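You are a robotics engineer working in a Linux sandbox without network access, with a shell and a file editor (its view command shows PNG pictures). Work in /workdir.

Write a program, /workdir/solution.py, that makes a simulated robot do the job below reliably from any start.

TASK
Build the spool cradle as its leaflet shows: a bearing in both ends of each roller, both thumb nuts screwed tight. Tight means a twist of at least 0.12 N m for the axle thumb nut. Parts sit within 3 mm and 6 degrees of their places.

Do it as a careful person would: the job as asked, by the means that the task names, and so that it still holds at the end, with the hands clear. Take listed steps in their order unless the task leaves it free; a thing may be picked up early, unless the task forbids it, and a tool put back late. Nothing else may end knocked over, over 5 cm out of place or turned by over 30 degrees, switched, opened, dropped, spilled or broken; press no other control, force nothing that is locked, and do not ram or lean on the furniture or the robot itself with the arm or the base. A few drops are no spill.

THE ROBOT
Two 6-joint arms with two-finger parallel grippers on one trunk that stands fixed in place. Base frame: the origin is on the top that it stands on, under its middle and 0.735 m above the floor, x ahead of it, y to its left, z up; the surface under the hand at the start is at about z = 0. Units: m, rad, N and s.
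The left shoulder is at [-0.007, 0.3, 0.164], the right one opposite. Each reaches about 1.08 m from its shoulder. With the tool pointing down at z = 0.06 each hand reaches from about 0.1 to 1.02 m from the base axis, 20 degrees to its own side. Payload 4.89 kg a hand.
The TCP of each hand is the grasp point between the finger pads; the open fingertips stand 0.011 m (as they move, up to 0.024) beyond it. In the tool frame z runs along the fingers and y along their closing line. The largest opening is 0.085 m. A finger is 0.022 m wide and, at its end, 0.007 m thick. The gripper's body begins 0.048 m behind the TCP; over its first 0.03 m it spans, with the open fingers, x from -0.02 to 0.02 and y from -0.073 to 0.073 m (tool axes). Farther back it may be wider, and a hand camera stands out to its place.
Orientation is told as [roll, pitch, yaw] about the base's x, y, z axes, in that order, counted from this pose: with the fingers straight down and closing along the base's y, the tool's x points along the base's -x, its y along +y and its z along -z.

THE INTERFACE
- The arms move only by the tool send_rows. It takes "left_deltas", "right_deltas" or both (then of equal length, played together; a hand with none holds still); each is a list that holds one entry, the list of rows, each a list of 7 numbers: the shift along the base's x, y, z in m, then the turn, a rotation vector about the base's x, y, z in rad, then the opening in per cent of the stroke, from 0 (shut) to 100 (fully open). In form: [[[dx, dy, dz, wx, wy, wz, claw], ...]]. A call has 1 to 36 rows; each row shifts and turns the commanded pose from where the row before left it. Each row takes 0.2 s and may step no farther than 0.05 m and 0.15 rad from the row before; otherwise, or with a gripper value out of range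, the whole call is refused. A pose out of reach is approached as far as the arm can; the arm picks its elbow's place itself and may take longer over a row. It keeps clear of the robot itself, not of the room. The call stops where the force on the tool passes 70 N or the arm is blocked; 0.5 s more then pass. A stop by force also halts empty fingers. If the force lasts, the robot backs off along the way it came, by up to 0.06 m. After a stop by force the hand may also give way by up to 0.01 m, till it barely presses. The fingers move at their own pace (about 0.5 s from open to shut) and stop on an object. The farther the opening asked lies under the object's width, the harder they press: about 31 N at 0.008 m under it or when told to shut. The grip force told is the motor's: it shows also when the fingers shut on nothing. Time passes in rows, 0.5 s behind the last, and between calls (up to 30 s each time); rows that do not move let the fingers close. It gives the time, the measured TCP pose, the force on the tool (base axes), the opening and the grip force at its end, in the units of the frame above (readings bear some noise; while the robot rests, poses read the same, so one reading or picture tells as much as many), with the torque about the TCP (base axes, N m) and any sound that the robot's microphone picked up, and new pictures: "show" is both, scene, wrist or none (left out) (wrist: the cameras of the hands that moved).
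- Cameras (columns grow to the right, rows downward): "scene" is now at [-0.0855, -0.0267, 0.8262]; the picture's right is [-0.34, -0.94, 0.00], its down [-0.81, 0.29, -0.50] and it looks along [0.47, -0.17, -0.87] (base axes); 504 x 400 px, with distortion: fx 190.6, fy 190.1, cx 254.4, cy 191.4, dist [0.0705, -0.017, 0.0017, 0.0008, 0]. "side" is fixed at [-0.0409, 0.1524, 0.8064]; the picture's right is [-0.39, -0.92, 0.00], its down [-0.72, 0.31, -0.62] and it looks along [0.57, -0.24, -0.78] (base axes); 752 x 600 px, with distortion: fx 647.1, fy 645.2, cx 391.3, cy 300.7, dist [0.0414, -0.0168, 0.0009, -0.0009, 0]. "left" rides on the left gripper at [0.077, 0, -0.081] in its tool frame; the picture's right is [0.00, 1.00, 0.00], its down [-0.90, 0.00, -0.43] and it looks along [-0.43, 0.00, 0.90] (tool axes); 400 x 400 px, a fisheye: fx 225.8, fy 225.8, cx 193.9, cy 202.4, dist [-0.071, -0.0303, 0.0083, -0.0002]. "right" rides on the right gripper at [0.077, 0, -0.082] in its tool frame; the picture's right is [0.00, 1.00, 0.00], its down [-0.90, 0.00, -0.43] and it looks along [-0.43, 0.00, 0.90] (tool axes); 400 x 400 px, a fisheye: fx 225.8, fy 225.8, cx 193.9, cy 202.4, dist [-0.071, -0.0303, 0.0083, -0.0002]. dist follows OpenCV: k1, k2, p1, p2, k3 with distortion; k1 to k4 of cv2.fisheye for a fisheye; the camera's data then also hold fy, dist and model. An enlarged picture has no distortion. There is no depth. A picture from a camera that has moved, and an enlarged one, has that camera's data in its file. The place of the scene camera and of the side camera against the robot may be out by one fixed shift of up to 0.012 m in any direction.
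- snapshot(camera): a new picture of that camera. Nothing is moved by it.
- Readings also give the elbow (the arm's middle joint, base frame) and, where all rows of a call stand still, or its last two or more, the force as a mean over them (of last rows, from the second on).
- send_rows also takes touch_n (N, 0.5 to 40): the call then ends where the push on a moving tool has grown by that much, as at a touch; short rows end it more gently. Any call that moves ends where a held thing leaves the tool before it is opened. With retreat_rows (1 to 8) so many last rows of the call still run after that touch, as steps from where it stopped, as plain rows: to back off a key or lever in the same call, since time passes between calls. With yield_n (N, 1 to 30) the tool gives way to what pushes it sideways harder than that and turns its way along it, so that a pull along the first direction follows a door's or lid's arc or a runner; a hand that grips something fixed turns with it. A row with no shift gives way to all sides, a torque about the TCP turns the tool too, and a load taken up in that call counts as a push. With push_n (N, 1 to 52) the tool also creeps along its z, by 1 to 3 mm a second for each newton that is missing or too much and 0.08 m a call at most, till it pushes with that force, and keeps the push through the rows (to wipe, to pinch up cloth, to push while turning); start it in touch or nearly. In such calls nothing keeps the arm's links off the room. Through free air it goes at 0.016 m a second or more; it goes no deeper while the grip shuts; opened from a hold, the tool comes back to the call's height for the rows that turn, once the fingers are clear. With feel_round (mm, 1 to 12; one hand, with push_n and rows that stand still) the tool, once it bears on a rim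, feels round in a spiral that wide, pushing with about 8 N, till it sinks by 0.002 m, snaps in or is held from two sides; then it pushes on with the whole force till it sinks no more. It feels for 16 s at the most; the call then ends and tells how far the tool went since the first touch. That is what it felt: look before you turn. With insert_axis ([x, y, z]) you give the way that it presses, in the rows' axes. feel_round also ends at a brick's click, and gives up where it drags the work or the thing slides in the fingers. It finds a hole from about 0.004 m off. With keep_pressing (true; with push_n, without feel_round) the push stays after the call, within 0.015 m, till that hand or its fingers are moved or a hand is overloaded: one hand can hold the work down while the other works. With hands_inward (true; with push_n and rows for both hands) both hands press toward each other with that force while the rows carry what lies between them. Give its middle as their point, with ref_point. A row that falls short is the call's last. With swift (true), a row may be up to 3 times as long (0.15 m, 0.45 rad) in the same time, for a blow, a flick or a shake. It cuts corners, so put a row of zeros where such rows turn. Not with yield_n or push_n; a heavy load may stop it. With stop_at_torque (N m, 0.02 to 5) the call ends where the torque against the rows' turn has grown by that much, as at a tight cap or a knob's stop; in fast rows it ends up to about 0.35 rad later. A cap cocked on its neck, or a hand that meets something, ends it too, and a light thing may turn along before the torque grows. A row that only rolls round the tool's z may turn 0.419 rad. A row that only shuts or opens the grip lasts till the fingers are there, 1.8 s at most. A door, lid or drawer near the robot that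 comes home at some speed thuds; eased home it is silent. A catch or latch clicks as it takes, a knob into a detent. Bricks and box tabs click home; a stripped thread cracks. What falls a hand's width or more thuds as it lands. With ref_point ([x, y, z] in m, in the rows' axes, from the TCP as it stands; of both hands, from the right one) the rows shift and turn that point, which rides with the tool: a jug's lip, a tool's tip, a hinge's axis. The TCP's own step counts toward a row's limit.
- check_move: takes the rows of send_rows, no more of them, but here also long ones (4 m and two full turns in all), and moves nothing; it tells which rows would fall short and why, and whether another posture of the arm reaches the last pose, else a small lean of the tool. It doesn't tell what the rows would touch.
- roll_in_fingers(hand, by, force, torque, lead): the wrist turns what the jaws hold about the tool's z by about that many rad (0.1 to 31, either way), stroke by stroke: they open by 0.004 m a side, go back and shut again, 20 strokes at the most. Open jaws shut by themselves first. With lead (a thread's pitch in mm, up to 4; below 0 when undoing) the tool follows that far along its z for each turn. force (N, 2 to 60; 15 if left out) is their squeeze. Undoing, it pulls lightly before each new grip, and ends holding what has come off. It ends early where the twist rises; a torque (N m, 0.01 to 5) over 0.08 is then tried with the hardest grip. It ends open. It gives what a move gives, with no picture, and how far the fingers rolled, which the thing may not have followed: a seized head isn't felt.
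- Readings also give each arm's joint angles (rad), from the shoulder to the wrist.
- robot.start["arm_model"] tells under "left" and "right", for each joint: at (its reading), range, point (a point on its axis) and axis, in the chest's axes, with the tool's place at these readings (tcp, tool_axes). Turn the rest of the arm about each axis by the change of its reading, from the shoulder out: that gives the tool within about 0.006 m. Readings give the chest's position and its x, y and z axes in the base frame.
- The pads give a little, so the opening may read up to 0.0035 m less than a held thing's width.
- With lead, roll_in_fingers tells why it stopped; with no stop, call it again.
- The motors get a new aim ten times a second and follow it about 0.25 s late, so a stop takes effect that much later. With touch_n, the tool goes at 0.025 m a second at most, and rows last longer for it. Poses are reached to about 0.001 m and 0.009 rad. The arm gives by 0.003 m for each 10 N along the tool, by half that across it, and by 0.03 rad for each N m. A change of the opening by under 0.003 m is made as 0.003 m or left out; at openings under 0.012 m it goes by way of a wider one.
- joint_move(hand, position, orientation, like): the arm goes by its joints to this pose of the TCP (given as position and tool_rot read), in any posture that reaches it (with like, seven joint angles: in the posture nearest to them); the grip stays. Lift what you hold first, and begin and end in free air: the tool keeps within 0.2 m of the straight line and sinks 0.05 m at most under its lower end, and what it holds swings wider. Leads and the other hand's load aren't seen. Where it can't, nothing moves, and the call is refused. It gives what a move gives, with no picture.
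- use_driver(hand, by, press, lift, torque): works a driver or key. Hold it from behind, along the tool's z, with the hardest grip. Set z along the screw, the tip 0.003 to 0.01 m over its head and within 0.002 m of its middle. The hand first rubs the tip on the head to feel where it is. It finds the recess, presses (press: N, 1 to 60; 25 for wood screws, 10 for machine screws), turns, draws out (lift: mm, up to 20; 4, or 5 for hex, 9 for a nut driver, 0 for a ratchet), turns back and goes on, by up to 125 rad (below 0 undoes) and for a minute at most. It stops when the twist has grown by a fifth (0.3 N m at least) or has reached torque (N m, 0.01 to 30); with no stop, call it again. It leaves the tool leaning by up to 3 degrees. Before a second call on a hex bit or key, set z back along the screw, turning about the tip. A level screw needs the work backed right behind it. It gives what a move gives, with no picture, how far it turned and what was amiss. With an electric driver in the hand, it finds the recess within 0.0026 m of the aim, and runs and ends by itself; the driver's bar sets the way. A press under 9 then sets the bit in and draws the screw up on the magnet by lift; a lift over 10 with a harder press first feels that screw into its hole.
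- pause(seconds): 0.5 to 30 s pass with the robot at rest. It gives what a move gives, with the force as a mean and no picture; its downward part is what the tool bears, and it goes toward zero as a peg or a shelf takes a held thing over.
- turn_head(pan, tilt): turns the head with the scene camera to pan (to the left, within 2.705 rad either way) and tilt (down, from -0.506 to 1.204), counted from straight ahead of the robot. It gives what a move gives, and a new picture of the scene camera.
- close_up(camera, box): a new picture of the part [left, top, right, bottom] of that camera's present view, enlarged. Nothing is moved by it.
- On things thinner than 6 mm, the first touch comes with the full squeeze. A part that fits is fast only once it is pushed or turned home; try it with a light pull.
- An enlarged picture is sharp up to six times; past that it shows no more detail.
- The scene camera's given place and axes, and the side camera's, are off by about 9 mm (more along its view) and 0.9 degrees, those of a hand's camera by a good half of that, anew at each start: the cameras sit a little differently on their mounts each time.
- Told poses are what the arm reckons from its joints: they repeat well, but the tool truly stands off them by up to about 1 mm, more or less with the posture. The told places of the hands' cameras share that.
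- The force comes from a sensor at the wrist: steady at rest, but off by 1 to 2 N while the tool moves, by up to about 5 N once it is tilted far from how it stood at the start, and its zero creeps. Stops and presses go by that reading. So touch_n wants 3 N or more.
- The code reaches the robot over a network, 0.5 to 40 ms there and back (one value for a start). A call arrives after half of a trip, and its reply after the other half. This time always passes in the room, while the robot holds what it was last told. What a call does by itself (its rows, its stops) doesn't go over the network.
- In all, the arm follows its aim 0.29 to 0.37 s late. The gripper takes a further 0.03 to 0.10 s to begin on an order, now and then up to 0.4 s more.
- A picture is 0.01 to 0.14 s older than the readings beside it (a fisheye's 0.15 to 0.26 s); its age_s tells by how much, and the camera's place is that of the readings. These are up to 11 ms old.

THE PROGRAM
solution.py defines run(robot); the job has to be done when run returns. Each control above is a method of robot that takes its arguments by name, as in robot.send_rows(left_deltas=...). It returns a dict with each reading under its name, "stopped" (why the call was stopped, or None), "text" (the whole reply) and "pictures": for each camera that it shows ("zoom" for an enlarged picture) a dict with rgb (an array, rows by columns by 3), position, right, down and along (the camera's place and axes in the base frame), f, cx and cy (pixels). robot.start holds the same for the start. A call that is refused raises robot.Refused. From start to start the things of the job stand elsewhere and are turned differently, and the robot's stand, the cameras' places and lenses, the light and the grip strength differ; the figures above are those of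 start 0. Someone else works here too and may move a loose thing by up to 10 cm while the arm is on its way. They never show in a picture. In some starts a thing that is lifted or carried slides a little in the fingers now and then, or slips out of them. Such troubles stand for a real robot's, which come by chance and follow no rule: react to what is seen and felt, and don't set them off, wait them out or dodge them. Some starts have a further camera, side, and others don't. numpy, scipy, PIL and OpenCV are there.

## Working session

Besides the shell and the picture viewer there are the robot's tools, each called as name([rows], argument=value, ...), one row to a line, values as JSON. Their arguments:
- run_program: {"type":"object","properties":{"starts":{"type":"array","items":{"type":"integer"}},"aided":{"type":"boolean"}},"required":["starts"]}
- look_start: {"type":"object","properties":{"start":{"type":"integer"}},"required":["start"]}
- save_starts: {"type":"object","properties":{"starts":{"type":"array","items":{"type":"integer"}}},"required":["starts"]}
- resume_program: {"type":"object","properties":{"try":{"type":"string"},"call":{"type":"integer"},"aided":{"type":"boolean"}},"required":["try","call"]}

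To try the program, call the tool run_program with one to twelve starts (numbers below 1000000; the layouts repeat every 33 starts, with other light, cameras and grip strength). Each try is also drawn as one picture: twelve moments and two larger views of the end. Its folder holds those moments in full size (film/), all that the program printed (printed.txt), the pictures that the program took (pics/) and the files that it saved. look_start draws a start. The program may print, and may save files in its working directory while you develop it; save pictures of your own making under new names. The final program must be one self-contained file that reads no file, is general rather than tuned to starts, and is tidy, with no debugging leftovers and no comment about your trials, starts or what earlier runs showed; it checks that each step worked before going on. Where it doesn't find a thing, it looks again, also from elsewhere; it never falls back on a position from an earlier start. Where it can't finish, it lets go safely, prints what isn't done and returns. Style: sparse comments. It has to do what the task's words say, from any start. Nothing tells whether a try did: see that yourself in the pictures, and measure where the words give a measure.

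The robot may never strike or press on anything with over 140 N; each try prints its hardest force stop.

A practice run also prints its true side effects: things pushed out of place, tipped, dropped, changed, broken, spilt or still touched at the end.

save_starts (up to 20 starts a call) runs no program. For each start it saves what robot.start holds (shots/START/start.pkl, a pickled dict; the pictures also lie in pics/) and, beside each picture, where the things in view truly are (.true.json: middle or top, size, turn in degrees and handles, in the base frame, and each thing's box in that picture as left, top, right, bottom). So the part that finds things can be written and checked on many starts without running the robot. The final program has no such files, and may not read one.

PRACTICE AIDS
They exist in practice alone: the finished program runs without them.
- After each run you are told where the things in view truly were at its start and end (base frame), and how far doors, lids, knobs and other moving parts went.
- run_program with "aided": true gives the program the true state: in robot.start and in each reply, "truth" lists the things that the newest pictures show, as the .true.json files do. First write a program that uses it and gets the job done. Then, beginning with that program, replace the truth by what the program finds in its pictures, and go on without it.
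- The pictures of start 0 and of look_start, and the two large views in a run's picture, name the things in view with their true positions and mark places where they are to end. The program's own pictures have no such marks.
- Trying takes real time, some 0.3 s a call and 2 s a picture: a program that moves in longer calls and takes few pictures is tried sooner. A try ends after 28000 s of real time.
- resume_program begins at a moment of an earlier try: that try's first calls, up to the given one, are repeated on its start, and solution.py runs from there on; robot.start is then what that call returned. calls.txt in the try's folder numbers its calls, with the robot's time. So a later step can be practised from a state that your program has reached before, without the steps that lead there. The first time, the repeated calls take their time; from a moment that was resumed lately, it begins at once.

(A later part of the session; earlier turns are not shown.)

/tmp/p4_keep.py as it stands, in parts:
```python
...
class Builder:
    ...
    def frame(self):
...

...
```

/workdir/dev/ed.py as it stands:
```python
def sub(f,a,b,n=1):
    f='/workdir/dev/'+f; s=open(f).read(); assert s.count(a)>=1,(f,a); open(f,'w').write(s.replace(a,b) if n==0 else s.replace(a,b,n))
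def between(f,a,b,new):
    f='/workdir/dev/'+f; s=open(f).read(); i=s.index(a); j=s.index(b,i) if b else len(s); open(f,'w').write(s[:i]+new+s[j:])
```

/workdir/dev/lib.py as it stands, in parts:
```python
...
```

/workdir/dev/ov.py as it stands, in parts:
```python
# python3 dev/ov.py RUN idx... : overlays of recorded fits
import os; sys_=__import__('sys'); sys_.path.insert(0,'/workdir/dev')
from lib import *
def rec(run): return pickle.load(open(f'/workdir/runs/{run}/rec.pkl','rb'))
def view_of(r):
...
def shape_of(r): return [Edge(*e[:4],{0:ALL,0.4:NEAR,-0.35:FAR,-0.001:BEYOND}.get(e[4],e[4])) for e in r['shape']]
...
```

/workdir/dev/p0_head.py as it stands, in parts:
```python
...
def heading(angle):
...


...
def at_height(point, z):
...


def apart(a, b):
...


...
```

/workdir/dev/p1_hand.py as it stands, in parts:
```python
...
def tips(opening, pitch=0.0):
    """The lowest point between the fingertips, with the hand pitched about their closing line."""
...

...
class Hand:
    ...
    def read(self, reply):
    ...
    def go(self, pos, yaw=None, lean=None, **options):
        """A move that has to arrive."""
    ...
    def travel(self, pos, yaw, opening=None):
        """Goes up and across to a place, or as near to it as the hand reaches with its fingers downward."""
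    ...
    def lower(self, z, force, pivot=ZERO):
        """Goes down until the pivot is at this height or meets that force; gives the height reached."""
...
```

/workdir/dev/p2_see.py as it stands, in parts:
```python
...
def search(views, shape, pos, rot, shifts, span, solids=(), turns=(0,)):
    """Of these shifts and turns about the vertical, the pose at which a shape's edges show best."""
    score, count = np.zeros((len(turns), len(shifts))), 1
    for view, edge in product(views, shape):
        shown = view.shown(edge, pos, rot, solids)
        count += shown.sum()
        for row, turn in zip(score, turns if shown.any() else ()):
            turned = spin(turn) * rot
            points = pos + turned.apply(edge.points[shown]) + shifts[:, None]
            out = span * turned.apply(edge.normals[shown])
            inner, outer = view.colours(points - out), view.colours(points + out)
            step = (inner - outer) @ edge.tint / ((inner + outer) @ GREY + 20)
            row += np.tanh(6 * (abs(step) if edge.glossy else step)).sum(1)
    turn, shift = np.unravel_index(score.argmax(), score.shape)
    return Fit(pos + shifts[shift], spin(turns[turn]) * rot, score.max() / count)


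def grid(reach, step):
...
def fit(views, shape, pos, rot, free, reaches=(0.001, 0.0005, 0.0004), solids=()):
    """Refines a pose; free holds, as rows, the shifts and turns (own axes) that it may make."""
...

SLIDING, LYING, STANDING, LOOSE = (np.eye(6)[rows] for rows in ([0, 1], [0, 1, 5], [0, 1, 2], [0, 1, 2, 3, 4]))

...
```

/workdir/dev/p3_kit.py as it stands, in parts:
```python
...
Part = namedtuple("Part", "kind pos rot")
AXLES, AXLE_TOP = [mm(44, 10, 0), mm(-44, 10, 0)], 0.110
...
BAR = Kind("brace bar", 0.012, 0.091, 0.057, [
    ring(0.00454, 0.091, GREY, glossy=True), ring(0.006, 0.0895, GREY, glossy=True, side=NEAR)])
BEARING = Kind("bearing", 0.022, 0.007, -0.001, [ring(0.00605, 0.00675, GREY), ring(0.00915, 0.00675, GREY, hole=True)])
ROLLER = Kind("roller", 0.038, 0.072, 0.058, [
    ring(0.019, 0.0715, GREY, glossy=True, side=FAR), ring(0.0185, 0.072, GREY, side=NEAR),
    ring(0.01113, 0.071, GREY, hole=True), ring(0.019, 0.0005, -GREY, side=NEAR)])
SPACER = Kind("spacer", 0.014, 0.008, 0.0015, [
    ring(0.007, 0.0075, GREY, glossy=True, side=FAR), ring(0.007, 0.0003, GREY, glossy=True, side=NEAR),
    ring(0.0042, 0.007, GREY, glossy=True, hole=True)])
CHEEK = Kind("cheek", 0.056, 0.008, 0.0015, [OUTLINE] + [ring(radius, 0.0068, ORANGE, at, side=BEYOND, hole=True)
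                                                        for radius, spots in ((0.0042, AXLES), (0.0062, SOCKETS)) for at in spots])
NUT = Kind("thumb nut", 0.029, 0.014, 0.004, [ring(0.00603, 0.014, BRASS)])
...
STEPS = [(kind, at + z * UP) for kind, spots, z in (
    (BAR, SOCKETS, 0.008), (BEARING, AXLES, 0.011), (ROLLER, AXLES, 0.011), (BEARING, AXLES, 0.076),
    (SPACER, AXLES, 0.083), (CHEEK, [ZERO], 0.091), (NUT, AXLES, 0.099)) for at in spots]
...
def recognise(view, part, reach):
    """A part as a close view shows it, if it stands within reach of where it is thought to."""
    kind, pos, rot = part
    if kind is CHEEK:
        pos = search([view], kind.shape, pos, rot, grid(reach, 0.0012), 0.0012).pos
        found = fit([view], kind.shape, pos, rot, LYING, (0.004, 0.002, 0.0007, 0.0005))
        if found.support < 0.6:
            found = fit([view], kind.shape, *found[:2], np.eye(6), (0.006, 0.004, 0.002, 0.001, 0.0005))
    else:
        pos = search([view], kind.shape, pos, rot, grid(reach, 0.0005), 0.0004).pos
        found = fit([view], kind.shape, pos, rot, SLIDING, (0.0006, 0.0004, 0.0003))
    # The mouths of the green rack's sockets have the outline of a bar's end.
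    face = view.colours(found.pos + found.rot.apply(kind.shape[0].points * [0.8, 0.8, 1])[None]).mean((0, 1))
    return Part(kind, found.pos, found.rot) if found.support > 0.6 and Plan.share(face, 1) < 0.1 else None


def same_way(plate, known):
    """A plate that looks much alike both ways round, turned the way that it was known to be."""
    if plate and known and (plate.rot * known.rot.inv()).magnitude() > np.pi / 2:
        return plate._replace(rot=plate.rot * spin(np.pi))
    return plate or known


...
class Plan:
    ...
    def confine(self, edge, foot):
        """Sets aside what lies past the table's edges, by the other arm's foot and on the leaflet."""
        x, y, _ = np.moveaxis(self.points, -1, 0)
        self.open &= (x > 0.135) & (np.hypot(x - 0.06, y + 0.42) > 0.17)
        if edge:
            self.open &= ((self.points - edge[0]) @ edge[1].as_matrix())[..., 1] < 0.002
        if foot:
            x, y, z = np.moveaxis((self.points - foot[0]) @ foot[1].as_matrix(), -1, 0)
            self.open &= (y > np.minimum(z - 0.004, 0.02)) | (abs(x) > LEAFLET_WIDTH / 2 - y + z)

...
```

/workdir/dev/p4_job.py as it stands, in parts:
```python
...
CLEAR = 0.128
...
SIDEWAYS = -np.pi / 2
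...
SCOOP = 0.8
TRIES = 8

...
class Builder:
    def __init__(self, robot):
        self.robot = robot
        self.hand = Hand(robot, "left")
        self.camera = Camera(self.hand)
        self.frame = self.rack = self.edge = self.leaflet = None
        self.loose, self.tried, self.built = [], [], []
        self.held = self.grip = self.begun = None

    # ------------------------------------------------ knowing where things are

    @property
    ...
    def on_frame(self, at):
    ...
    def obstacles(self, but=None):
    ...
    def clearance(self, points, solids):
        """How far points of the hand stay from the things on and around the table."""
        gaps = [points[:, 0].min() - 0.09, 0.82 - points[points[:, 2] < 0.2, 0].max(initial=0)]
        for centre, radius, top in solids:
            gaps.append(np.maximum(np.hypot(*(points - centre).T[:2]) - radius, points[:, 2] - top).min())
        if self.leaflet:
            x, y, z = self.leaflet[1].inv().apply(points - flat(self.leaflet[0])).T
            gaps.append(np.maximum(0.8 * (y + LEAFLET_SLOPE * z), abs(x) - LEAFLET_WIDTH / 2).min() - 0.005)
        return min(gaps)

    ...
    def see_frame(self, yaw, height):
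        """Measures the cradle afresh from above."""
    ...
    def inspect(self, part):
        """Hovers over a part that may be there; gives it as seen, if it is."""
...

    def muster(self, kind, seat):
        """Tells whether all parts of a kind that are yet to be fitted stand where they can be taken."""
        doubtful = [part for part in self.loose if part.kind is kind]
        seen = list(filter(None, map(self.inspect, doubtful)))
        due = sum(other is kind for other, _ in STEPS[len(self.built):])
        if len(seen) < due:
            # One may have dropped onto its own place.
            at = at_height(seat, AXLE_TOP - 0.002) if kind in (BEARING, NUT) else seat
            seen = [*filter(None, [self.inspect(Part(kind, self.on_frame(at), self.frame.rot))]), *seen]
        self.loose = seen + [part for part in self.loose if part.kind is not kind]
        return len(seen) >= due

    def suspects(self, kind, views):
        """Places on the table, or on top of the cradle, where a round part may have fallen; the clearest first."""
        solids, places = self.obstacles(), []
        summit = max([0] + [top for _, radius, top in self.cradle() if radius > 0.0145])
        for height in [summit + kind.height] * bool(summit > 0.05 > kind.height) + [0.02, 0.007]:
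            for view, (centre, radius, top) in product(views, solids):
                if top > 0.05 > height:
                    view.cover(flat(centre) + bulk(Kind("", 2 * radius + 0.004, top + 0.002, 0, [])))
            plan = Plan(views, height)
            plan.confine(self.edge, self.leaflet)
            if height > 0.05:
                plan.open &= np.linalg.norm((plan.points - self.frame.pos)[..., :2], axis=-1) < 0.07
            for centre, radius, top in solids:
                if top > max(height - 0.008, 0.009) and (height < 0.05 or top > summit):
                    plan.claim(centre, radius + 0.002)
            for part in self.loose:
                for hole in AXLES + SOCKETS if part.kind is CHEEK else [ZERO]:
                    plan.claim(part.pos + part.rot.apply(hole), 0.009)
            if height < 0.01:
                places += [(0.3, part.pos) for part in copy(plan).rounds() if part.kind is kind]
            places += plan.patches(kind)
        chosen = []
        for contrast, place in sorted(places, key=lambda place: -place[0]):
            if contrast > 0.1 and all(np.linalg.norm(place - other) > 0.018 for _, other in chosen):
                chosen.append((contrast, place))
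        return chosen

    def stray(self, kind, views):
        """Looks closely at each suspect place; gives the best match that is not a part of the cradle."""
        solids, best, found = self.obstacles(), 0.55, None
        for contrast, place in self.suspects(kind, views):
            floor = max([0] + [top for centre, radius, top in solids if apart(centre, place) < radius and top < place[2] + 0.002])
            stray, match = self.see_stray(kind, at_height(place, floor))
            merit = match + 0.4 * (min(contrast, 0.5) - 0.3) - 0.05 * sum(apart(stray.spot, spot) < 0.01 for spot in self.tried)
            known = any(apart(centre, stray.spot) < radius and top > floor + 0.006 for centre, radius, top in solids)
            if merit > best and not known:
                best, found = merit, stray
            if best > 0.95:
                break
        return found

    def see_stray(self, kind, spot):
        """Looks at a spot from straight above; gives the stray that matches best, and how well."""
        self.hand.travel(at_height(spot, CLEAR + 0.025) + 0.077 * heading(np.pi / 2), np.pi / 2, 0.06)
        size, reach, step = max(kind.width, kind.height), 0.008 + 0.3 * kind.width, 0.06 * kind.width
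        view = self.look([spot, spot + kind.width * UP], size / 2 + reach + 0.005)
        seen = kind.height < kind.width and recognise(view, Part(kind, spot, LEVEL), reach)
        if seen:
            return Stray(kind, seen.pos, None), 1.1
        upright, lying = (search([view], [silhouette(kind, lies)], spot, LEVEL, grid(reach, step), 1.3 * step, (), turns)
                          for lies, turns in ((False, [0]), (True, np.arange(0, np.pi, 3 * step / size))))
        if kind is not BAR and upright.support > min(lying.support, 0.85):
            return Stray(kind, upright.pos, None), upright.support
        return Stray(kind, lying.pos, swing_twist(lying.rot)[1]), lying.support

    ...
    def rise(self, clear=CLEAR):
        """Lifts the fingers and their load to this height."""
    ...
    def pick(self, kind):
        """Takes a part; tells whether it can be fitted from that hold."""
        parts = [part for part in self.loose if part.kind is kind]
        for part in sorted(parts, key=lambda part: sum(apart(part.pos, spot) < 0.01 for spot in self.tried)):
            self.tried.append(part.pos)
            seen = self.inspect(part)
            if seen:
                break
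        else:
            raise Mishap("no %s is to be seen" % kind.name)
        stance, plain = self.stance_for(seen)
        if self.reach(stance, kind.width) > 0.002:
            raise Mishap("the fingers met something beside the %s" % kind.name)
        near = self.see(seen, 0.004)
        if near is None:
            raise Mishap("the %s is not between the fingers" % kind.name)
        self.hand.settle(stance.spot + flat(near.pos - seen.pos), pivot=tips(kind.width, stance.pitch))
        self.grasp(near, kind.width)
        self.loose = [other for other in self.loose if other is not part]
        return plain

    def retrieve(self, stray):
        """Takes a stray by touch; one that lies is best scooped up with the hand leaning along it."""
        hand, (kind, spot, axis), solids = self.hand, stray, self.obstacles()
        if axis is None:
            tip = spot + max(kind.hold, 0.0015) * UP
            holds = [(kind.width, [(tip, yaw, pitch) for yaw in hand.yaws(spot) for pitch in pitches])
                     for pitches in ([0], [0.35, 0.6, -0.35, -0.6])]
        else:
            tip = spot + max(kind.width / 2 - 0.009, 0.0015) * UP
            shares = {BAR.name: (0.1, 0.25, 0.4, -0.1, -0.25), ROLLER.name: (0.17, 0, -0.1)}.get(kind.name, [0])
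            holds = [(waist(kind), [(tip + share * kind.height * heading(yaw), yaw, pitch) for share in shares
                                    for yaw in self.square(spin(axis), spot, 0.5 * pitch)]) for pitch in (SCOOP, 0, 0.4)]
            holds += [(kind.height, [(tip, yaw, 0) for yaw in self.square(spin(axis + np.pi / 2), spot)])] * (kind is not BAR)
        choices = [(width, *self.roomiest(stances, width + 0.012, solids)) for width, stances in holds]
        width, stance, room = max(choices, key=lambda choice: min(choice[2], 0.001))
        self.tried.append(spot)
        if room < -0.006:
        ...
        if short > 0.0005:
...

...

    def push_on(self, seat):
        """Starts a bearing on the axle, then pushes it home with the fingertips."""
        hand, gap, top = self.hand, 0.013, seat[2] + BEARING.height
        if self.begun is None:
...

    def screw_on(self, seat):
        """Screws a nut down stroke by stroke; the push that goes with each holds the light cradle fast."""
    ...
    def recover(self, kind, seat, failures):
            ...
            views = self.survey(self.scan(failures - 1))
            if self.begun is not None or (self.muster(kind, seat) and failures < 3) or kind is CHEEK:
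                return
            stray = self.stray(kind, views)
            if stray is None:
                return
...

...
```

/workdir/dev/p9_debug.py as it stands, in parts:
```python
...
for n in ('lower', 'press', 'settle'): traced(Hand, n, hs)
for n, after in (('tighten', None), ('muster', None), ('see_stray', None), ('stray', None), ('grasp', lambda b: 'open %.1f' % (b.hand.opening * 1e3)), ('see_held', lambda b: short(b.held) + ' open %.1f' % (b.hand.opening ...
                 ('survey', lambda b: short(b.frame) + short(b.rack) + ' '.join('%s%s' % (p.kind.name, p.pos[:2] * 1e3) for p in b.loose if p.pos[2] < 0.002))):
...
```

```bash
cd /workdir; grep "^\[\(9[5-9]\|10[0-2]\|13[7-9]\|14[0-3]\|20[0-9]\)\]" runs/040_start42/log.txt | grep "fit\|roomi" | cut -c1-100; echo; grep "^\[\(55[6-9]\|56.\)\]" runs/040_start41/log.txt | cut -c1-330 | grep -v "END\|fit"; grep "^\[\(40[2-9]\|41.\)\]" runs/040_start43/log.txt | grep "fit\|muster" | cut -c1-100
```

```text
[95]    roomiest [[ 260. -140.   57.], -1.4961, 0] room 29.0
[97]      fit 12 recognise moved [0.1 0.1 0. ] [0. 0. 0.] support 0.92 
[97]    roomiest [[ 598.3 -128.2   62. ], -2.6852, 0] room 17.3
[99]      fit 13 recognise moved [0. 0. 0.] [0. 0. 0.] support 0.00 
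[99]    roomiest [[ 637.5 -113.2   62. ], -2.6401, 0] room 16.5
[101]      fit 14 recognise moved [ 0.1 -0.1  0. ] [0. 0. 0.] support 0.33 
[101]    roomiest [[ 413. -123.   65.], -2.5904, 0] room 13.2
[137]    roomiest [[ 596.3 -126.2   62. ], -2.6846, 0] room 17.3
[139]      fit 22 recognise moved [0. 0. 0.] [0. 0. 0.] support 0.00 
[139]    roomiest [[ 635.5 -111.2   62. ], -2.6394, 0] room 16.5
[141]      fit 23 recognise moved [0.2 0.  0. ] [0. 0. 0.] support 0.34 
[141]    roomiest [[ 383. -123.   65.], -0.0070, 0] room 5.3
[143]      fit 24 recognise moved [-0.1  0.1  0. ] [0. 0. 0.] support 0.42 
[200]    roomiest [[ 598.3 -128.2   62. ], -2.6852, 0] room 17.3
[202]      fit 34 recognise moved [0. 0. 0.] [0. 0. 0.] support 0.00 
[202]    roomiest [[ 637.5 -113.2   62. ], -2.6401, 0] room 16.5
[204]      fit 35 recognise moved [-0.1 -0.3  0. ] [0. 0. 0.] support 0.74 
[207]    roomiest [[ 638.4 -111.4   62. ], -1.5905, 0] room 42.0
[209]      fit 36 recognise moved [-0.1 -0.   0. ] [0. 0. 0.] support 0.77 
[209]    roomiest [[ 638.8 -111.5   62. ], -1.5902, 0] room 42.0

[557]    see_stray bearing [ 620. -114.    0.] -> [(bearing [ 613.3 -118.     0. ] 2.5200), 0.6580] 
[559]    see_stray bearing [ 656. -139.    0.] -> [(bearing [ 648.  -140.4    0. ] 2.7000), 0.6757] 
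[561]    see_stray bearing [190. 128.   0.] -> [(bearing [188.6 141.1   0. ] 1.6200), 0.4492] 
[562]      @ send_rows {} ['the left upper arm leant on something, up to 50 N', 'hardest press of base, trunk or arm so far: 31 N', 'stops so far: 1', 'stopped in row 16 (left hand): the arm was blocked (upper arm on something outside); the commanded pose is now the measured one'] [0.6991, 0.2016, 0.1537] [-1.2, 0.3, -0.3] [-0.0
[562] !! the hand did not get through (stopped in row 16 (left hand): the arm was blocked (upper arm on something outside); the commanded pose is now the measured one) pos [699.1 201.6 153.7] aim [699.1 201.6 153.7] F [-1.2  0.3 -0.3] open 60.0 stopped in row
[563]      @ send_rows {} ['the left upper arm leant on something, up to 4 N', 'hardest press of base, trunk or arm so far: 31 N', 'stops so far: 1'] [0.6992, 0.2013, 0.238] [-0.8, 0.2, -0.1] [-0.05, -0.11, -0.01] 0.06
[404]      fit 81 recognise moved [ 0.1 -0.1  0. ] [0. 0. 0.] support 0.46 
[406]      fit 82 recognise moved [-0.2 -0.1  0. ] [0. 0. 0.] support 1.00 
[408]      fit 83 recognise moved [-0. -0.  0.] [0. 0. 0.] support 0.43 
[410]      fit 84 recognise moved [0.1 0.1 0. ] [0. 0. 0.] support 0.32 
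[412]      fit 85 recognise moved [0.2 0.2 0. ] [0. 0. 0.] support 1.00 
[414]      fit 86 recognise moved [-0.   0.1  0. ] [0. 0. 0.] support 1.00 
[416]      fit 87 recognise moved [-0.1  0.2  0. ] [0. 0. 0.] support 1.00 
[416]    muster bearing [44. 10. 11.] -> True 
[419]      fit 88 recognise moved [-0.1  0.3  0. ] [0. 0. 0.] support 0.26 
```

```bash
cd /workdir; python3 dev/ov.py 040_start42 400 14r 14 23 35; cp /tmp/t.png /tmp/a.png; ls runs/040_start41/film | tail -3; python3 - <<'EOF'
import cv2,glob,numpy as np
a=cv2.imread('/tmp/a.png'); f=sorted(glob.glob('/workdir/runs/040_start41/film/*'))[-1]; b=cv2.imread(f); print(f,b.shape)
b=cv2.resize(b,(int(b.shape[1]*520/b.shape[0]),520)); o=np.zeros((920,1600,3),'u1'); o[:400,:a.shape[1]]=a; o[400:,:min(1600,b.shape[1])]=b[:,:1600]; cv2.imwrite('/tmp/t.png',o)
EOF
```

```text
09_837s.png
10_931s.png
11_1003s.png
/workdir/runs/040_start41/film/11_1003s.png (400, 640, 3)
```

View /tmp/t.png

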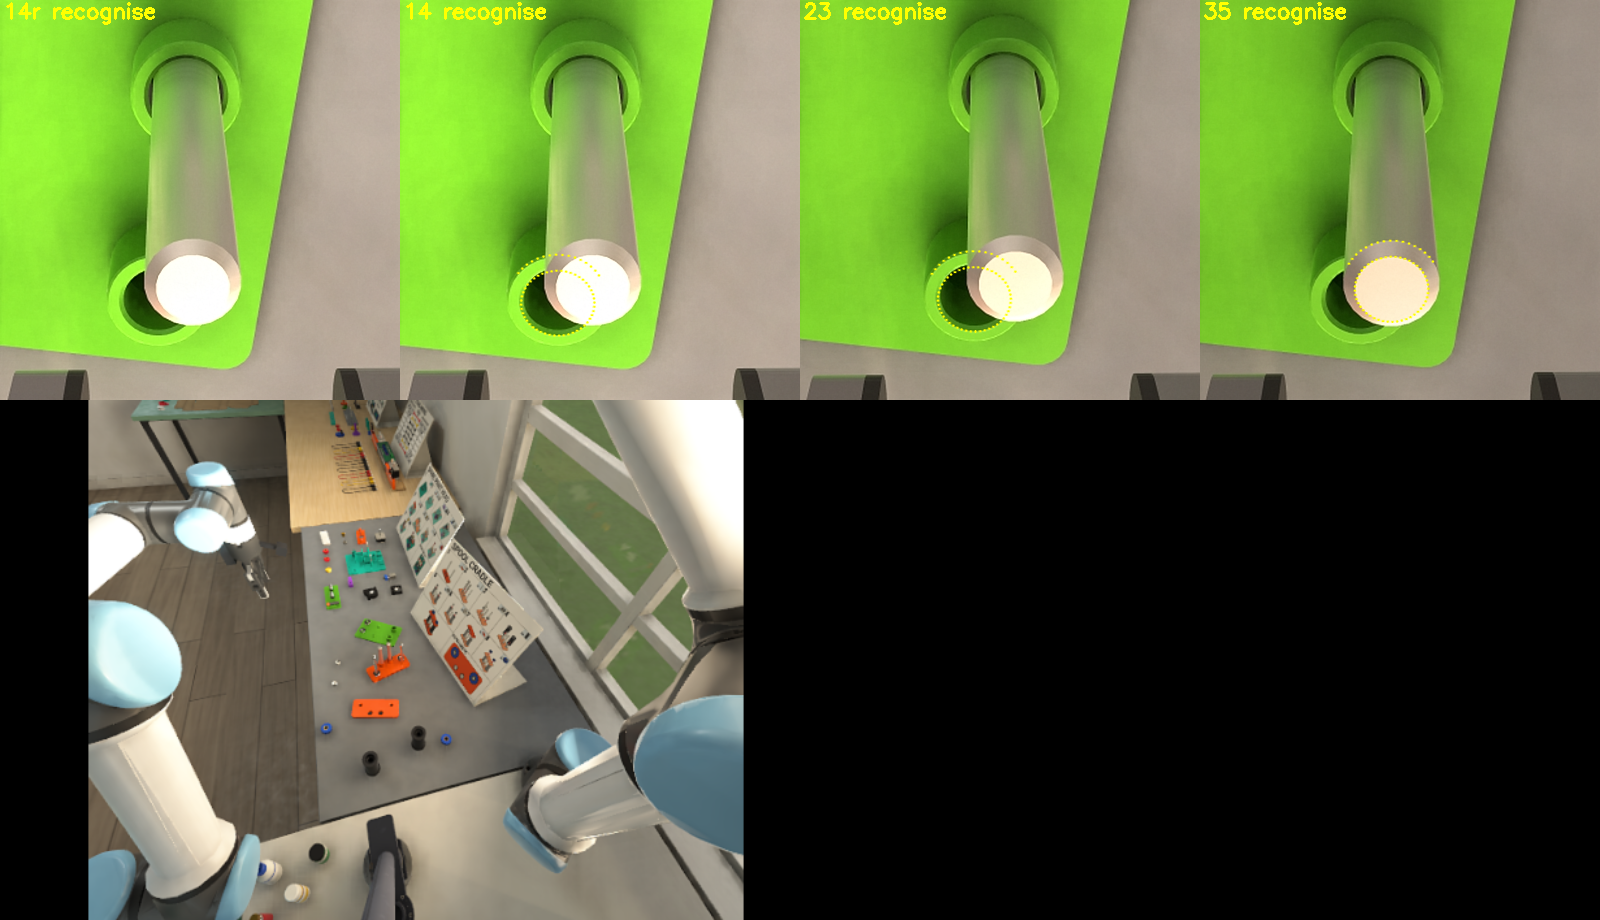

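```bash
cd /workdir/dev; cat > /tmp/e.py <<'EOF'
import sys; sys.path.insert(0,'/workdir/dev')
from ed import *
f='p2_see.py'
sub(f,'''            row += np.tanh(6 * (abs(step) if edge.glossy else step)).sum(1)
''','''            # No part is green, but the mouths of the rack's sockets have the outline of one.
            own = inner[..., 1] < 1.3 * inner[..., 0] + 4
            row += (own * np.tanh(6 * (abs(step) if edge.glossy else step))).sum(1)
''')
sub(f,"SLIDING, LYING, STANDING, LOOSE = (np.eye(6)[rows] for rows in ([0, 1], [0, 1, 5], [0, 1, 2], [0, 1, 2, 3, 4]))","SLIDING, LYING, LOOSE = (np.eye(6)[rows] for rows in ([0, 1], [0, 1, 5], [0, 1, 2, 3, 4]))")
f='p3_kit.py'
between(f,"    # The mouths of the green rack's","\n\ndef same_way","    return Part(kind, found.pos, found.rot) if found.support > 0.6 else None\n")
between(f,'''        """Sets aside what lies past''','''        if foot:''','''        """Sets aside what lies past the table's edges, by the right arm's foot, too far left and on the leaflet."""
        x, y, _ = np.moveaxis(self.points, -1, 0)
        self.open &= (x > 0.135) & (np.hypot(x - 0.06, y + 0.42) > 0.17) & (y < 0.45 - 0.5 * x)
        if edge:
            self.open &= ((self.points - edge[0]) @ edge[1].as_matrix())[..., 1] < -0.003
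''')
f='p4_job.py'
sub(f,"TRIES = 8","GAP = 0.013\nTRIES = 12")
sub(f,'''            gaps.append(np.maximum(np.hypot(*(points - centre).T[:2]) - radius, points[:, 2] - top).min())
''','''            beside = np.hypot(*(points - centre).T[:2]) - radius
            gaps.append(np.maximum(np.minimum(beside, 3 * beside), points[:, 2] - top).min())
''')
between(f,'    def muster(self','    def suspects(self','''    def tries_at(self, spot):
        return sum(apart(spot, other) < 0.01 for other in self.tried)

    def muster(self, kind, seat):
        """Tells whether all parts of a kind that are yet to be fitted stand where they can be taken."""
        doubtful = [part for part in self.loose if part.kind is kind and self.tries_at(part.pos) < 3]
        seen = list(filter(None, map(self.inspect, doubtful)))
        due = sum(other is kind for other, _ in STEPS[len(self.built):])
        # One may have dropped onto its own place.
        if len(seen) < due and kind in (BEARING, NUT):
            self.begun = self.feel_axle(kind, seat)
        elif len(seen) < due:
            seen = [*filter(None, [self.inspect(Part(kind, self.on_frame(seat), self.frame.rot))]), *seen]
        self.loose = seen + [part for part in self.loose if part.kind is not kind]
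        return len(seen) + (self.begun is not None) >= due

    def feel_axle(self, kind, seat):
        """How high a part sits that has come to rest on an axle's tip, if one has."""
        hand = self.hand
        self.see_frame(SIDEWAYS, CLEAR + 0.025)
        hand.go(at_height(self.on_frame(seat), CLEAR), opening=GAP, pivot=tips(GAP), rest=2)
        top = hand.lower(AXLE_TOP - 0.007, 4, tips(GAP))
        self.rise()
        return top - kind.height if top > AXLE_TOP - 0.004 else None

''')
between(f,'''        solids, best, found = self.obstacles(), 0.55, None''','''            if best > 0.95''','''        solids, best, found = self.obstacles(), 0.55, None
        for contrast, place in self.suspects(kind, views):
            floor = max([0] + [top for centre, radius, top in solids if apart(centre, place) < radius > 0.0145 and top < place[2] + 0.002])
            stray, match = self.see_stray(kind, at_height(place, floor))
            merit = match + 0.4 * (min(contrast, 0.5) - 0.3) - 0.05 * self.tries_at(stray.spot)
            known = any(apart(centre, stray.spot) < radius and top > floor + 0.006 + 0.01 * (radius > 0.0145)
                        for centre, radius, top in solids)
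            if merit > best and not known:
                best, found = merit, stray
''')
sub(f,'''        self.hand.travel(at_height(spot, CLEAR + 0.025) + 0.077 * heading(np.pi / 2), np.pi / 2, 0.06)
''','''        yaw = SIDEWAYS if spot[1] > -0.08 else -SIDEWAYS
        self.hand.travel(at_height(spot, CLEAR + 0.025) + 0.077 * heading(yaw), yaw, 0.06)
''')
sub(f,"sorted(parts, key=lambda part: sum(apart(part.pos, spot) < 0.01 for spot in self.tried))","sorted(parts, key=lambda part: self.tries_at(part.pos))")
sub(f,"for pitches in ([0], [0.35, 0.6, -0.35, -0.6])]","for pitches in ([0], [0.35, 0.6, 0.8, -0.35, -0.6])]")
sub(f,"        hand, gap, top = self.hand, 0.013, seat[2] + BEARING.height","        hand, top = self.hand, seat[2] + BEARING.height")
s=open('/workdir/dev/'+f).read(); i=s.index('    def push_on'); j=s.index('    def screw_on'); open('/workdir/dev/'+f,'w').write(s[:i]+s[i:j].replace('gap','GAP')+s[j:])
sub(f,'''        self.begun = None
        self.rise()

    def withdraw''','''        self.begun, self.tried = None, []
        self.rise()

    def withdraw''')
between(f,'''            if self.begun is not None or (self.muster''','''            if stray is None:''','''            if self.begun is not None or self.muster(kind, seat) or self.begun is not None or kind is CHEEK:
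                return
            if failures % 3 == 0 and any(part.kind is kind for part in self.loose):
                return
            stray = self.stray(kind, views)
''')
sub(f,"            if self.begun is not None or self.muster(kind, seat) or self.begun is not None or kind is CHEEK:\n","            if self.begun is not None or self.muster(kind, seat) or kind is CHEEK:\n")
sub(f,"        return len(seen) + (self.begun is not None) >= due\n","        return len(seen) >= due or self.begun is not None\n")
sub('p9_debug.py',"('muster', None),","('muster', None), ('feel_axle', None),")
EOF
python3 /tmp/e.py; cat > t25.py <<'EOF'
import sys; sys.path.insert(0,'/workdir/dev')
from ov import *
import collections
out=collections.defaultdict(list)
for run in ['031_start36','031_start44','031_start38','038_start5','038_start3','040_start42','040_start43','040_start41','040_start38']:
    for i,r in enumerate(rec(run)):
        if r['who'] in('see','recognise'):
            sh=shape_of(r); k=[k for k in (BAR,BEARING,ROLLER,SPACER,NUT,CHEEK) if len(k.shape)==len(sh) and np.allclose(k.shape[0].points[0],sh[0].points[0])][0]
            if k is CHEEK or (k is BEARING and i%3): continue
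            v=view_of(r); pos,rot,s=r['after']
            p=search([v],k.shape,pos,rot,grid(0.006,0.0005),0.0004).pos; s2=fit([v],k.shape,p,rot,SLIDING,(0.0006,0.0004,0.0003)).support
            out[k.name,bool(s>0.66)].append(round(float(s2),2))
for k in sorted(out): l=np.sort(out[k]); print(k,len(l),l[:4],l[-9:])
EOF
python3 t25.py
```

```text
('bearing', False) 117 [0. 0. 0. 0.] [0.42 0.43 0.44 0.44 0.45 0.46 0.48 0.51 0.52]
('bearing', True) 56 [0.68 0.92 0.94 1.  ] [1. 1. 1. 1. 1. 1. 1. 1. 1.]
('brace bar', False) 78 [0. 0. 0. 0.] [0.43 0.45 0.45 0.63 0.65 0.72 0.72 0.74 0.74]
('brace bar', True) 71 [0.71 0.72 0.74 0.78] [1. 1. 1. 1. 1. 1. 1. 1. 1.]
('roller', False) 20 [0. 0. 0. 0.] [0.1  0.1  0.11 0.11 0.11 0.11 0.12 0.13 0.15]
('roller', True) 21 [0.81 0.85 0.86 0.87] [0.94 0.97 0.97 0.99 1.   1.   1.   1.   1.  ]
('spacer', True) 4 [0.86 0.94 0.95 1.  ] [0.86 0.94 0.95 1.  ]
('thumb nut', False) 2 [0.   0.65] [0.   0.65]
('thumb nut', True) 4 [0.94 1.   1.   1.  ] [0.94 1.   1.   1.  ]
```

```bash
cd /workdir; ls dev; wc -l dev/p*.py; cat dev/mk.sh; cat dev/p0_head.py dev/p1_hand.py
```

```text
base.py
dr.sh
e1.py
e2.py
e3.py
e4.py
e5.py
e6.py
e7.py
e8.py
e9.py
ed.py
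geo.py
geo2.py
lg.sh
lib.py
mk.sh
old_p4_fingertip.txt
old_p4_v5.txt
old_p4_v6.txt
ov.py
p0_head.py
p1_hand.py
p2_see.py
p3_kit.py
p4_job.py
p9_debug.py
pl.py
pr.py
rep.sh
t1.py
t10.py
t11.py
t12.py
t13.py
t14.py
t15.py
t16.py
t17.py
t18.py
t19.py
t2.py
t20.py
t21.py
t22.py
t23.py
t24.py
t25.py
t3.py
t4.py
t5.py
t6.py
t7.py
t8.py
t9.py
tile.py
tq.py
tw.py
v1.py
v2.py
x1.py
x2.py
   55 dev/p0_head.py
  207 dev/p1_hand.py
  216 dev/p2_see.py
  248 dev/p3_kit.py
  622 dev/p4_job.py
  138 dev/p9_debug.py
   11 dev/pl.py
    8 dev/pr.py
 1505 total
cd /workdir
if [ "$1" = final ]; then cat dev/p[0-8]_*.py > solution.py; else cat dev/p[0-9]_*.py > solution.py; fi
if [ -n "$2" ]; then sed -i "s/^RESUME = None/RESUME = ('$1', $2)/" solution.py; fi
if [ -n "$3" ]; then sed -i "s/^LIMIT = None/LIMIT = $3/" solution.py; fi
if [ -n "$INJECT" ]; then sed -i "s/^INJECT = 0/INJECT = $INJECT/" solution.py; fi
python3 -m py_compile solution.py; wc -l solution.py
"""Builds the spool cradle with the left hand, guided by its camera and by touch."""
from collections import namedtuple
from copy import copy
from itertools import product

import cv2
import numpy as np
from scipy.ndimage import gaussian_filter1d
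from scipy.optimize import least_squares
from scipy.spatial.transform import Rotation as Rot

UP = np.array([0.0, 0.0, 1.0])
ZERO = np.zeros(3)
LEVEL = Rot.identity()


class Mishap(Exception):
    """Something did not go as meant."""


def mm(*values):
    return np.array(values, float) / 1000


def spin(angle):
    return Rot.from_rotvec(angle * UP)


def wrap(angle):
    return (angle + np.pi) % (2 * np.pi) - np.pi


def heading(angle):
    return np.stack([np.cos(angle), np.sin(angle), np.zeros_like(angle, float)], -1)


def flat(vector):
    return np.array([vector[0], vector[1], 0.0])


def at_height(point, z):
    return np.array([point[0], point[1], z])


def apart(a, b):
    return float(np.hypot(a[0] - b[0], a[1] - b[1]))


def swing_twist(rot):
    """Splits a rotation into a lean (level rotation vector) after a turn about the vertical."""
    q = rot.as_quat()
    yaw = wrap(2 * np.arctan2(q[2], q[3]))
    return (rot * spin(-yaw)).as_rotvec(), yaw


# ---------------------------------------------------------------- the hand

STROKE = 0.085
STIFFNESS = 2200
PUSH = 54


def tip_length(opening):
    """How far the fingertips stand beyond the TCP."""
    return float(np.interp(opening, [0.0, 0.022, 0.029, 0.038, 0.056, 0.07, 0.085],
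                           [0.0237, 0.0237, 0.0233, 0.0223, 0.019, 0.0155, 0.0107]))


def tips(opening, pitch=0.0):
    """The lowest point between the fingertips, with the hand pitched about their closing line."""
    return np.array([0.01 * np.sign(pitch), 0, -tip_length(opening)])


def leaning(yaw, pitch):
    """The lean of a hand that is pitched about its closing line; above zero, the camera rises."""
    return pitch * heading(yaw + np.pi / 2)


def skin(opening):
    """Points on the hand's outside, in its own axes."""
    half, tip = 500 * opening, -1000 * tip_length(opening)
    boxes = [(-11, 11, half, half + 8, tip, tip + 12), (-11, 11, half, half + 14, tip + 12, tip + 36),
             (-20, 20, half, half + 28, tip + 36, 30), (-20, 20, half, 65 + half / 5, 30, 80),
             (-20, 20, 0, half, 48, 80), (-38, 38, 0, 38, 80, 140), (-95, -38, 0, 16, 68, 100),
             (28, 52, 0, 20, 63, 100), (-50, 50, 0, 50, 140, 260)]
    points = []
    for box in boxes:
        step = 5 if box[4] < 70 else 15
        ticks = [np.linspace(low, high, int((high - low) / step) + 2) for low, high in np.reshape(box, (3, 2))]
        block = np.stack(np.meshgrid(*ticks, indexing="ij"), -1)
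        points += [face.reshape(-1, 3) for face in (block[0], block[-1], block[:, -1], block[:, :, 0])]
    points = np.vstack(points) / 1000
    return np.vstack([points, points * [1, -1, 1]])


class Hand:
    """One arm. Its own axes are the base's at yaw 0: z up the fingers, the camera towards -x."""

    def __init__(self, robot, side):
        self.robot, self.side = robot, side
        self.shoulder = np.add(robot.start["chest position"], robot.start["arm_model"][side]["point"][0])
        self.read(robot.start)
        self.claw = min(self.opening, STROKE)
        self.accept()

    def read(self, reply):
        side = self.side
        self.reply = reply
        self.pos = np.array(reply[side + "_position"], float)
        self.rot = Rot.from_euler("xyz", reply[side + "_tool_rot"])
        self.force = np.array(reply[side + "_ft_force"], float)
        self.torque = np.array(reply[side + "_wrist_torque"], float)
        self.opening = reply[side + "_opening"]
        self.squeeze = reply[side + "_gripper_force"]
        self.joints = reply[side + "_joint angles"]
        self.stopped = reply["stopped"]

    def accept(self):
        """Takes the measured pose as the commanded one."""
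        self.aim, self.aim_rot = self.pos.copy(), self.rot

    @property
    def yaw(self):
        """The commanded yaw, counted on the branch that the wrist is wound to."""
        wound = self.joints[6] - self.joints[0] if self.side == "left" else self.joints[0] - self.joints[6]
        return wound + wrap(swing_twist(self.aim_rot)[1] - wound)

    def stretch(self, tcp, rot):
        """How far out from the shoulder, and how far above it, the forearm ends."""
        wrist = tcp + rot.apply(0.242 * UP) - self.shoulder
        out = flat(wrist) / np.hypot(*wrist[:2])
        link = np.cross(rot.apply(UP), np.cross(UP, out))
        link *= 0.1 / np.linalg.norm(link)
        return np.sqrt(max(wrist[:2] @ wrist[:2] - 0.133 ** 2, 0)) + link @ out, wrist[2] + link[2]

    def ceiling(self, point, rot=LEVEL):
        """How high the TCP can stand over a point; out of reach, this is below the table."""
        span, rise = self.stretch(flat(point), rot)
        return np.sqrt(max(0.81 ** 2 - span ** 2, 0)) - rise

    def manages(self, tcp, rot, drop):
        """Whether the hand can come down this far to a pose, with the wrist well above the table."""
        span, rise = self.stretch(tcp, rot)
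        return span > 0.2 and self.shoulder[2] + rise > 0.16 and self.ceiling(tcp, rot) > tcp[2] + drop

    def inward(self, point, height, rot=LEVEL):
        """The nearest place to a point at which the TCP can stand this high."""
        while self.ceiling(point, rot) < height:
            point = point + 0.005 * flat(self.shoulder - point)
        return at_height(point, height)

    def yaws(self, point, every=np.pi / 12):
        """Yaws that the wrist can be wound to over a point."""
        middle = np.arctan2(*(point - self.shoulder)[1::-1]) + np.arcsin(0.133 / apart(point, self.shoulder))
        return np.arange(middle - 2.85, middle + 2.85, every)

    def move(self, pos=None, yaw=None, lean=None, opening=None, step=0.04, rest=0, pivot=ZERO, **options):
        """Goes straight to a pose; pos is that of the pivot (hand axes), else of the TCP."""
        pos0, yaw0, lean0 = self.aimed(pivot), self.yaw, swing_twist(self.aim_rot)[0]
        shift = ZERO if pos is None else pos - pos0
        turn = 0.0 if yaw is None else yaw - yaw0
        tilt = ZERO if lean is None else lean - lean0
        if opening is not None:
            self.claw = float(np.clip(opening, 0.0, STROKE))
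        count = int(max(1, np.ceil(np.linalg.norm(shift) / step),
                        np.ceil((abs(turn) + np.linalg.norm(tilt)) / 0.13)))
        shares = [k / count for k in range(1, count + 1)] + [1.0] * rest
        for first in range(0, len(shares), 36):
            began, rows = self.aim, []
            for share in shares[first:first + 36]:
                rot = Rot.from_rotvec(lean0 + share * tilt) * spin(yaw0 + share * turn)
                # The robot rounds its rows; rounding here keeps the commanded pose known.
                d = np.round(pos0 + share * shift - rot.apply(pivot) - self.aim, 4)
                w = np.round((rot * self.aim_rot.inv()).as_rotvec(), 3)
                self.aim, self.aim_rot = self.aim + d, Rot.from_rotvec(w) * self.aim_rot
                rows.append([*map(float, d), *map(float, w), 100 * self.claw / STROKE])
            self.read(self.robot.send_rows(**{self.side + "_deltas": [rows]}, **options))
            if self.stopped:
                way = self.aim - began
                if way.any():
                    self.aim = self.aim + way * (way @ (self.pos - self.aim)) / (way @ way)
                if "touch_n" not in options or np.linalg.norm(self.pos - self.aim) > 0.0015:
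                    self.accept()
                return False
        return True

    def go(self, pos, yaw=None, lean=None, **options):
        """A move that has to arrive."""
        if not self.move(pos, yaw, lean, **options) or np.linalg.norm(self.pos - self.aim) > 0.004:
            self.accept()
            raise Mishap("the hand did not get through (%s)" % (self.stopped or "out of reach"))

    def climb(self, height, step=0.04):
        """Rises to a height: straight up as far as the arm reaches, and from there inward."""
        straight = min(height, self.ceiling(self.aim, self.aim_rot))
        if self.aim[2] < straight - 0.001:
            self.go(at_height(self.aim, straight), step=step)
        if self.aim[2] < height - 0.001:
            self.go(self.inward(self.aim, height, self.aim_rot), step=step)

    def travel(self, pos, yaw, opening=None):
        """Goes up and across to a place, or as near to it as the hand reaches with its fingers downward."""
        self.climb(pos[2])
        self.go(self.inward(pos, pos[2]), yaw, ZERO, opening=opening, rest=2)

    def point(self, pivot):
        return self.pos + self.rot.apply(pivot)

    def aimed(self, pivot):
        return self.aim + self.aim_rot.apply(pivot)

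    def settle(self, pos, yaw=None, lean=None, pivot=ZERO):
        """Goes as near to a pose as the arm's steps of a millimetre allow."""
        self.go(pos, yaw, lean, pivot=pivot, rest=2)
        for _ in range(3):
            miss = self.point(pivot) - pos
            wide = abs(miss) > [0.00055, 0.00055, 0.001]
            if not wide.any():
                break
            self.aim = self.aim + 0.7 * miss * wide
            self.go(pos, pivot=pivot, rest=2)

    def lower(self, z, force, pivot=ZERO):
        """Goes down until the pivot is at this height or meets that force; gives the height reached."""
        self.move(self.aim + (z - self.point(pivot)[2]) * UP, step=0.0045, rest=2, touch_n=force)
        return self.point(pivot)[2]

    def press(self, spot, pivot, home=True):
        """Pushes the pivot down to a spot, or home where something seats there; gives the height reached."""
        free, height, stalls = self.force[2], np.inf, 0
        for _ in range(15):
            here, borne = self.point(pivot), self.force[2] - free
            left, sank, height = here[2] - spot[2], height - here[2], here[2]
            seated = left < 0.002 and sank < 0.0008
            stalls = stalls + 1 if sank < 0.002 else 0
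            if left < -0.003 or (seated if home else left < 0.003) or stalls > 4 or (stalls and borne > PUSH - 4):
                break
            way = min(max(left, 0) + 0.004 * home, 0.03)
            self.move(at_height(spot, self.aimed(pivot)[2] - way), step=0.004, rest=2, pivot=pivot,
                      touch_n=float(np.clip(PUSH - borne, 4, 35)))
        height = self.point(pivot)[2]
        self.unload(free)
        return height

    def bear(self, force):
        """Pushes down on what is held, aiming inward since the arm bends outward under a push."""
        way = UP + 0.15 * flat(self.pos - self.shoulder) / apart(self.pos, self.shoulder)
        self.move(self.aim - force / STIFFNESS * way, step=0.004, rest=2)

    def ease(self):
        """Stops pushing downward."""
        self.move(at_height(self.aim, max(self.aim[2], self.pos[2] + 0.0003)))

    def unload(self, free):
        """Eases off until the hand no longer pushes."""
        for _ in range(4):
            self.move(self.aim + (max(self.force[2] - free, 0) / STIFFNESS + 0.003) * UP, step=0.008, rest=2)
            if self.force[2] - free < 3:
                break
        self.accept()
```

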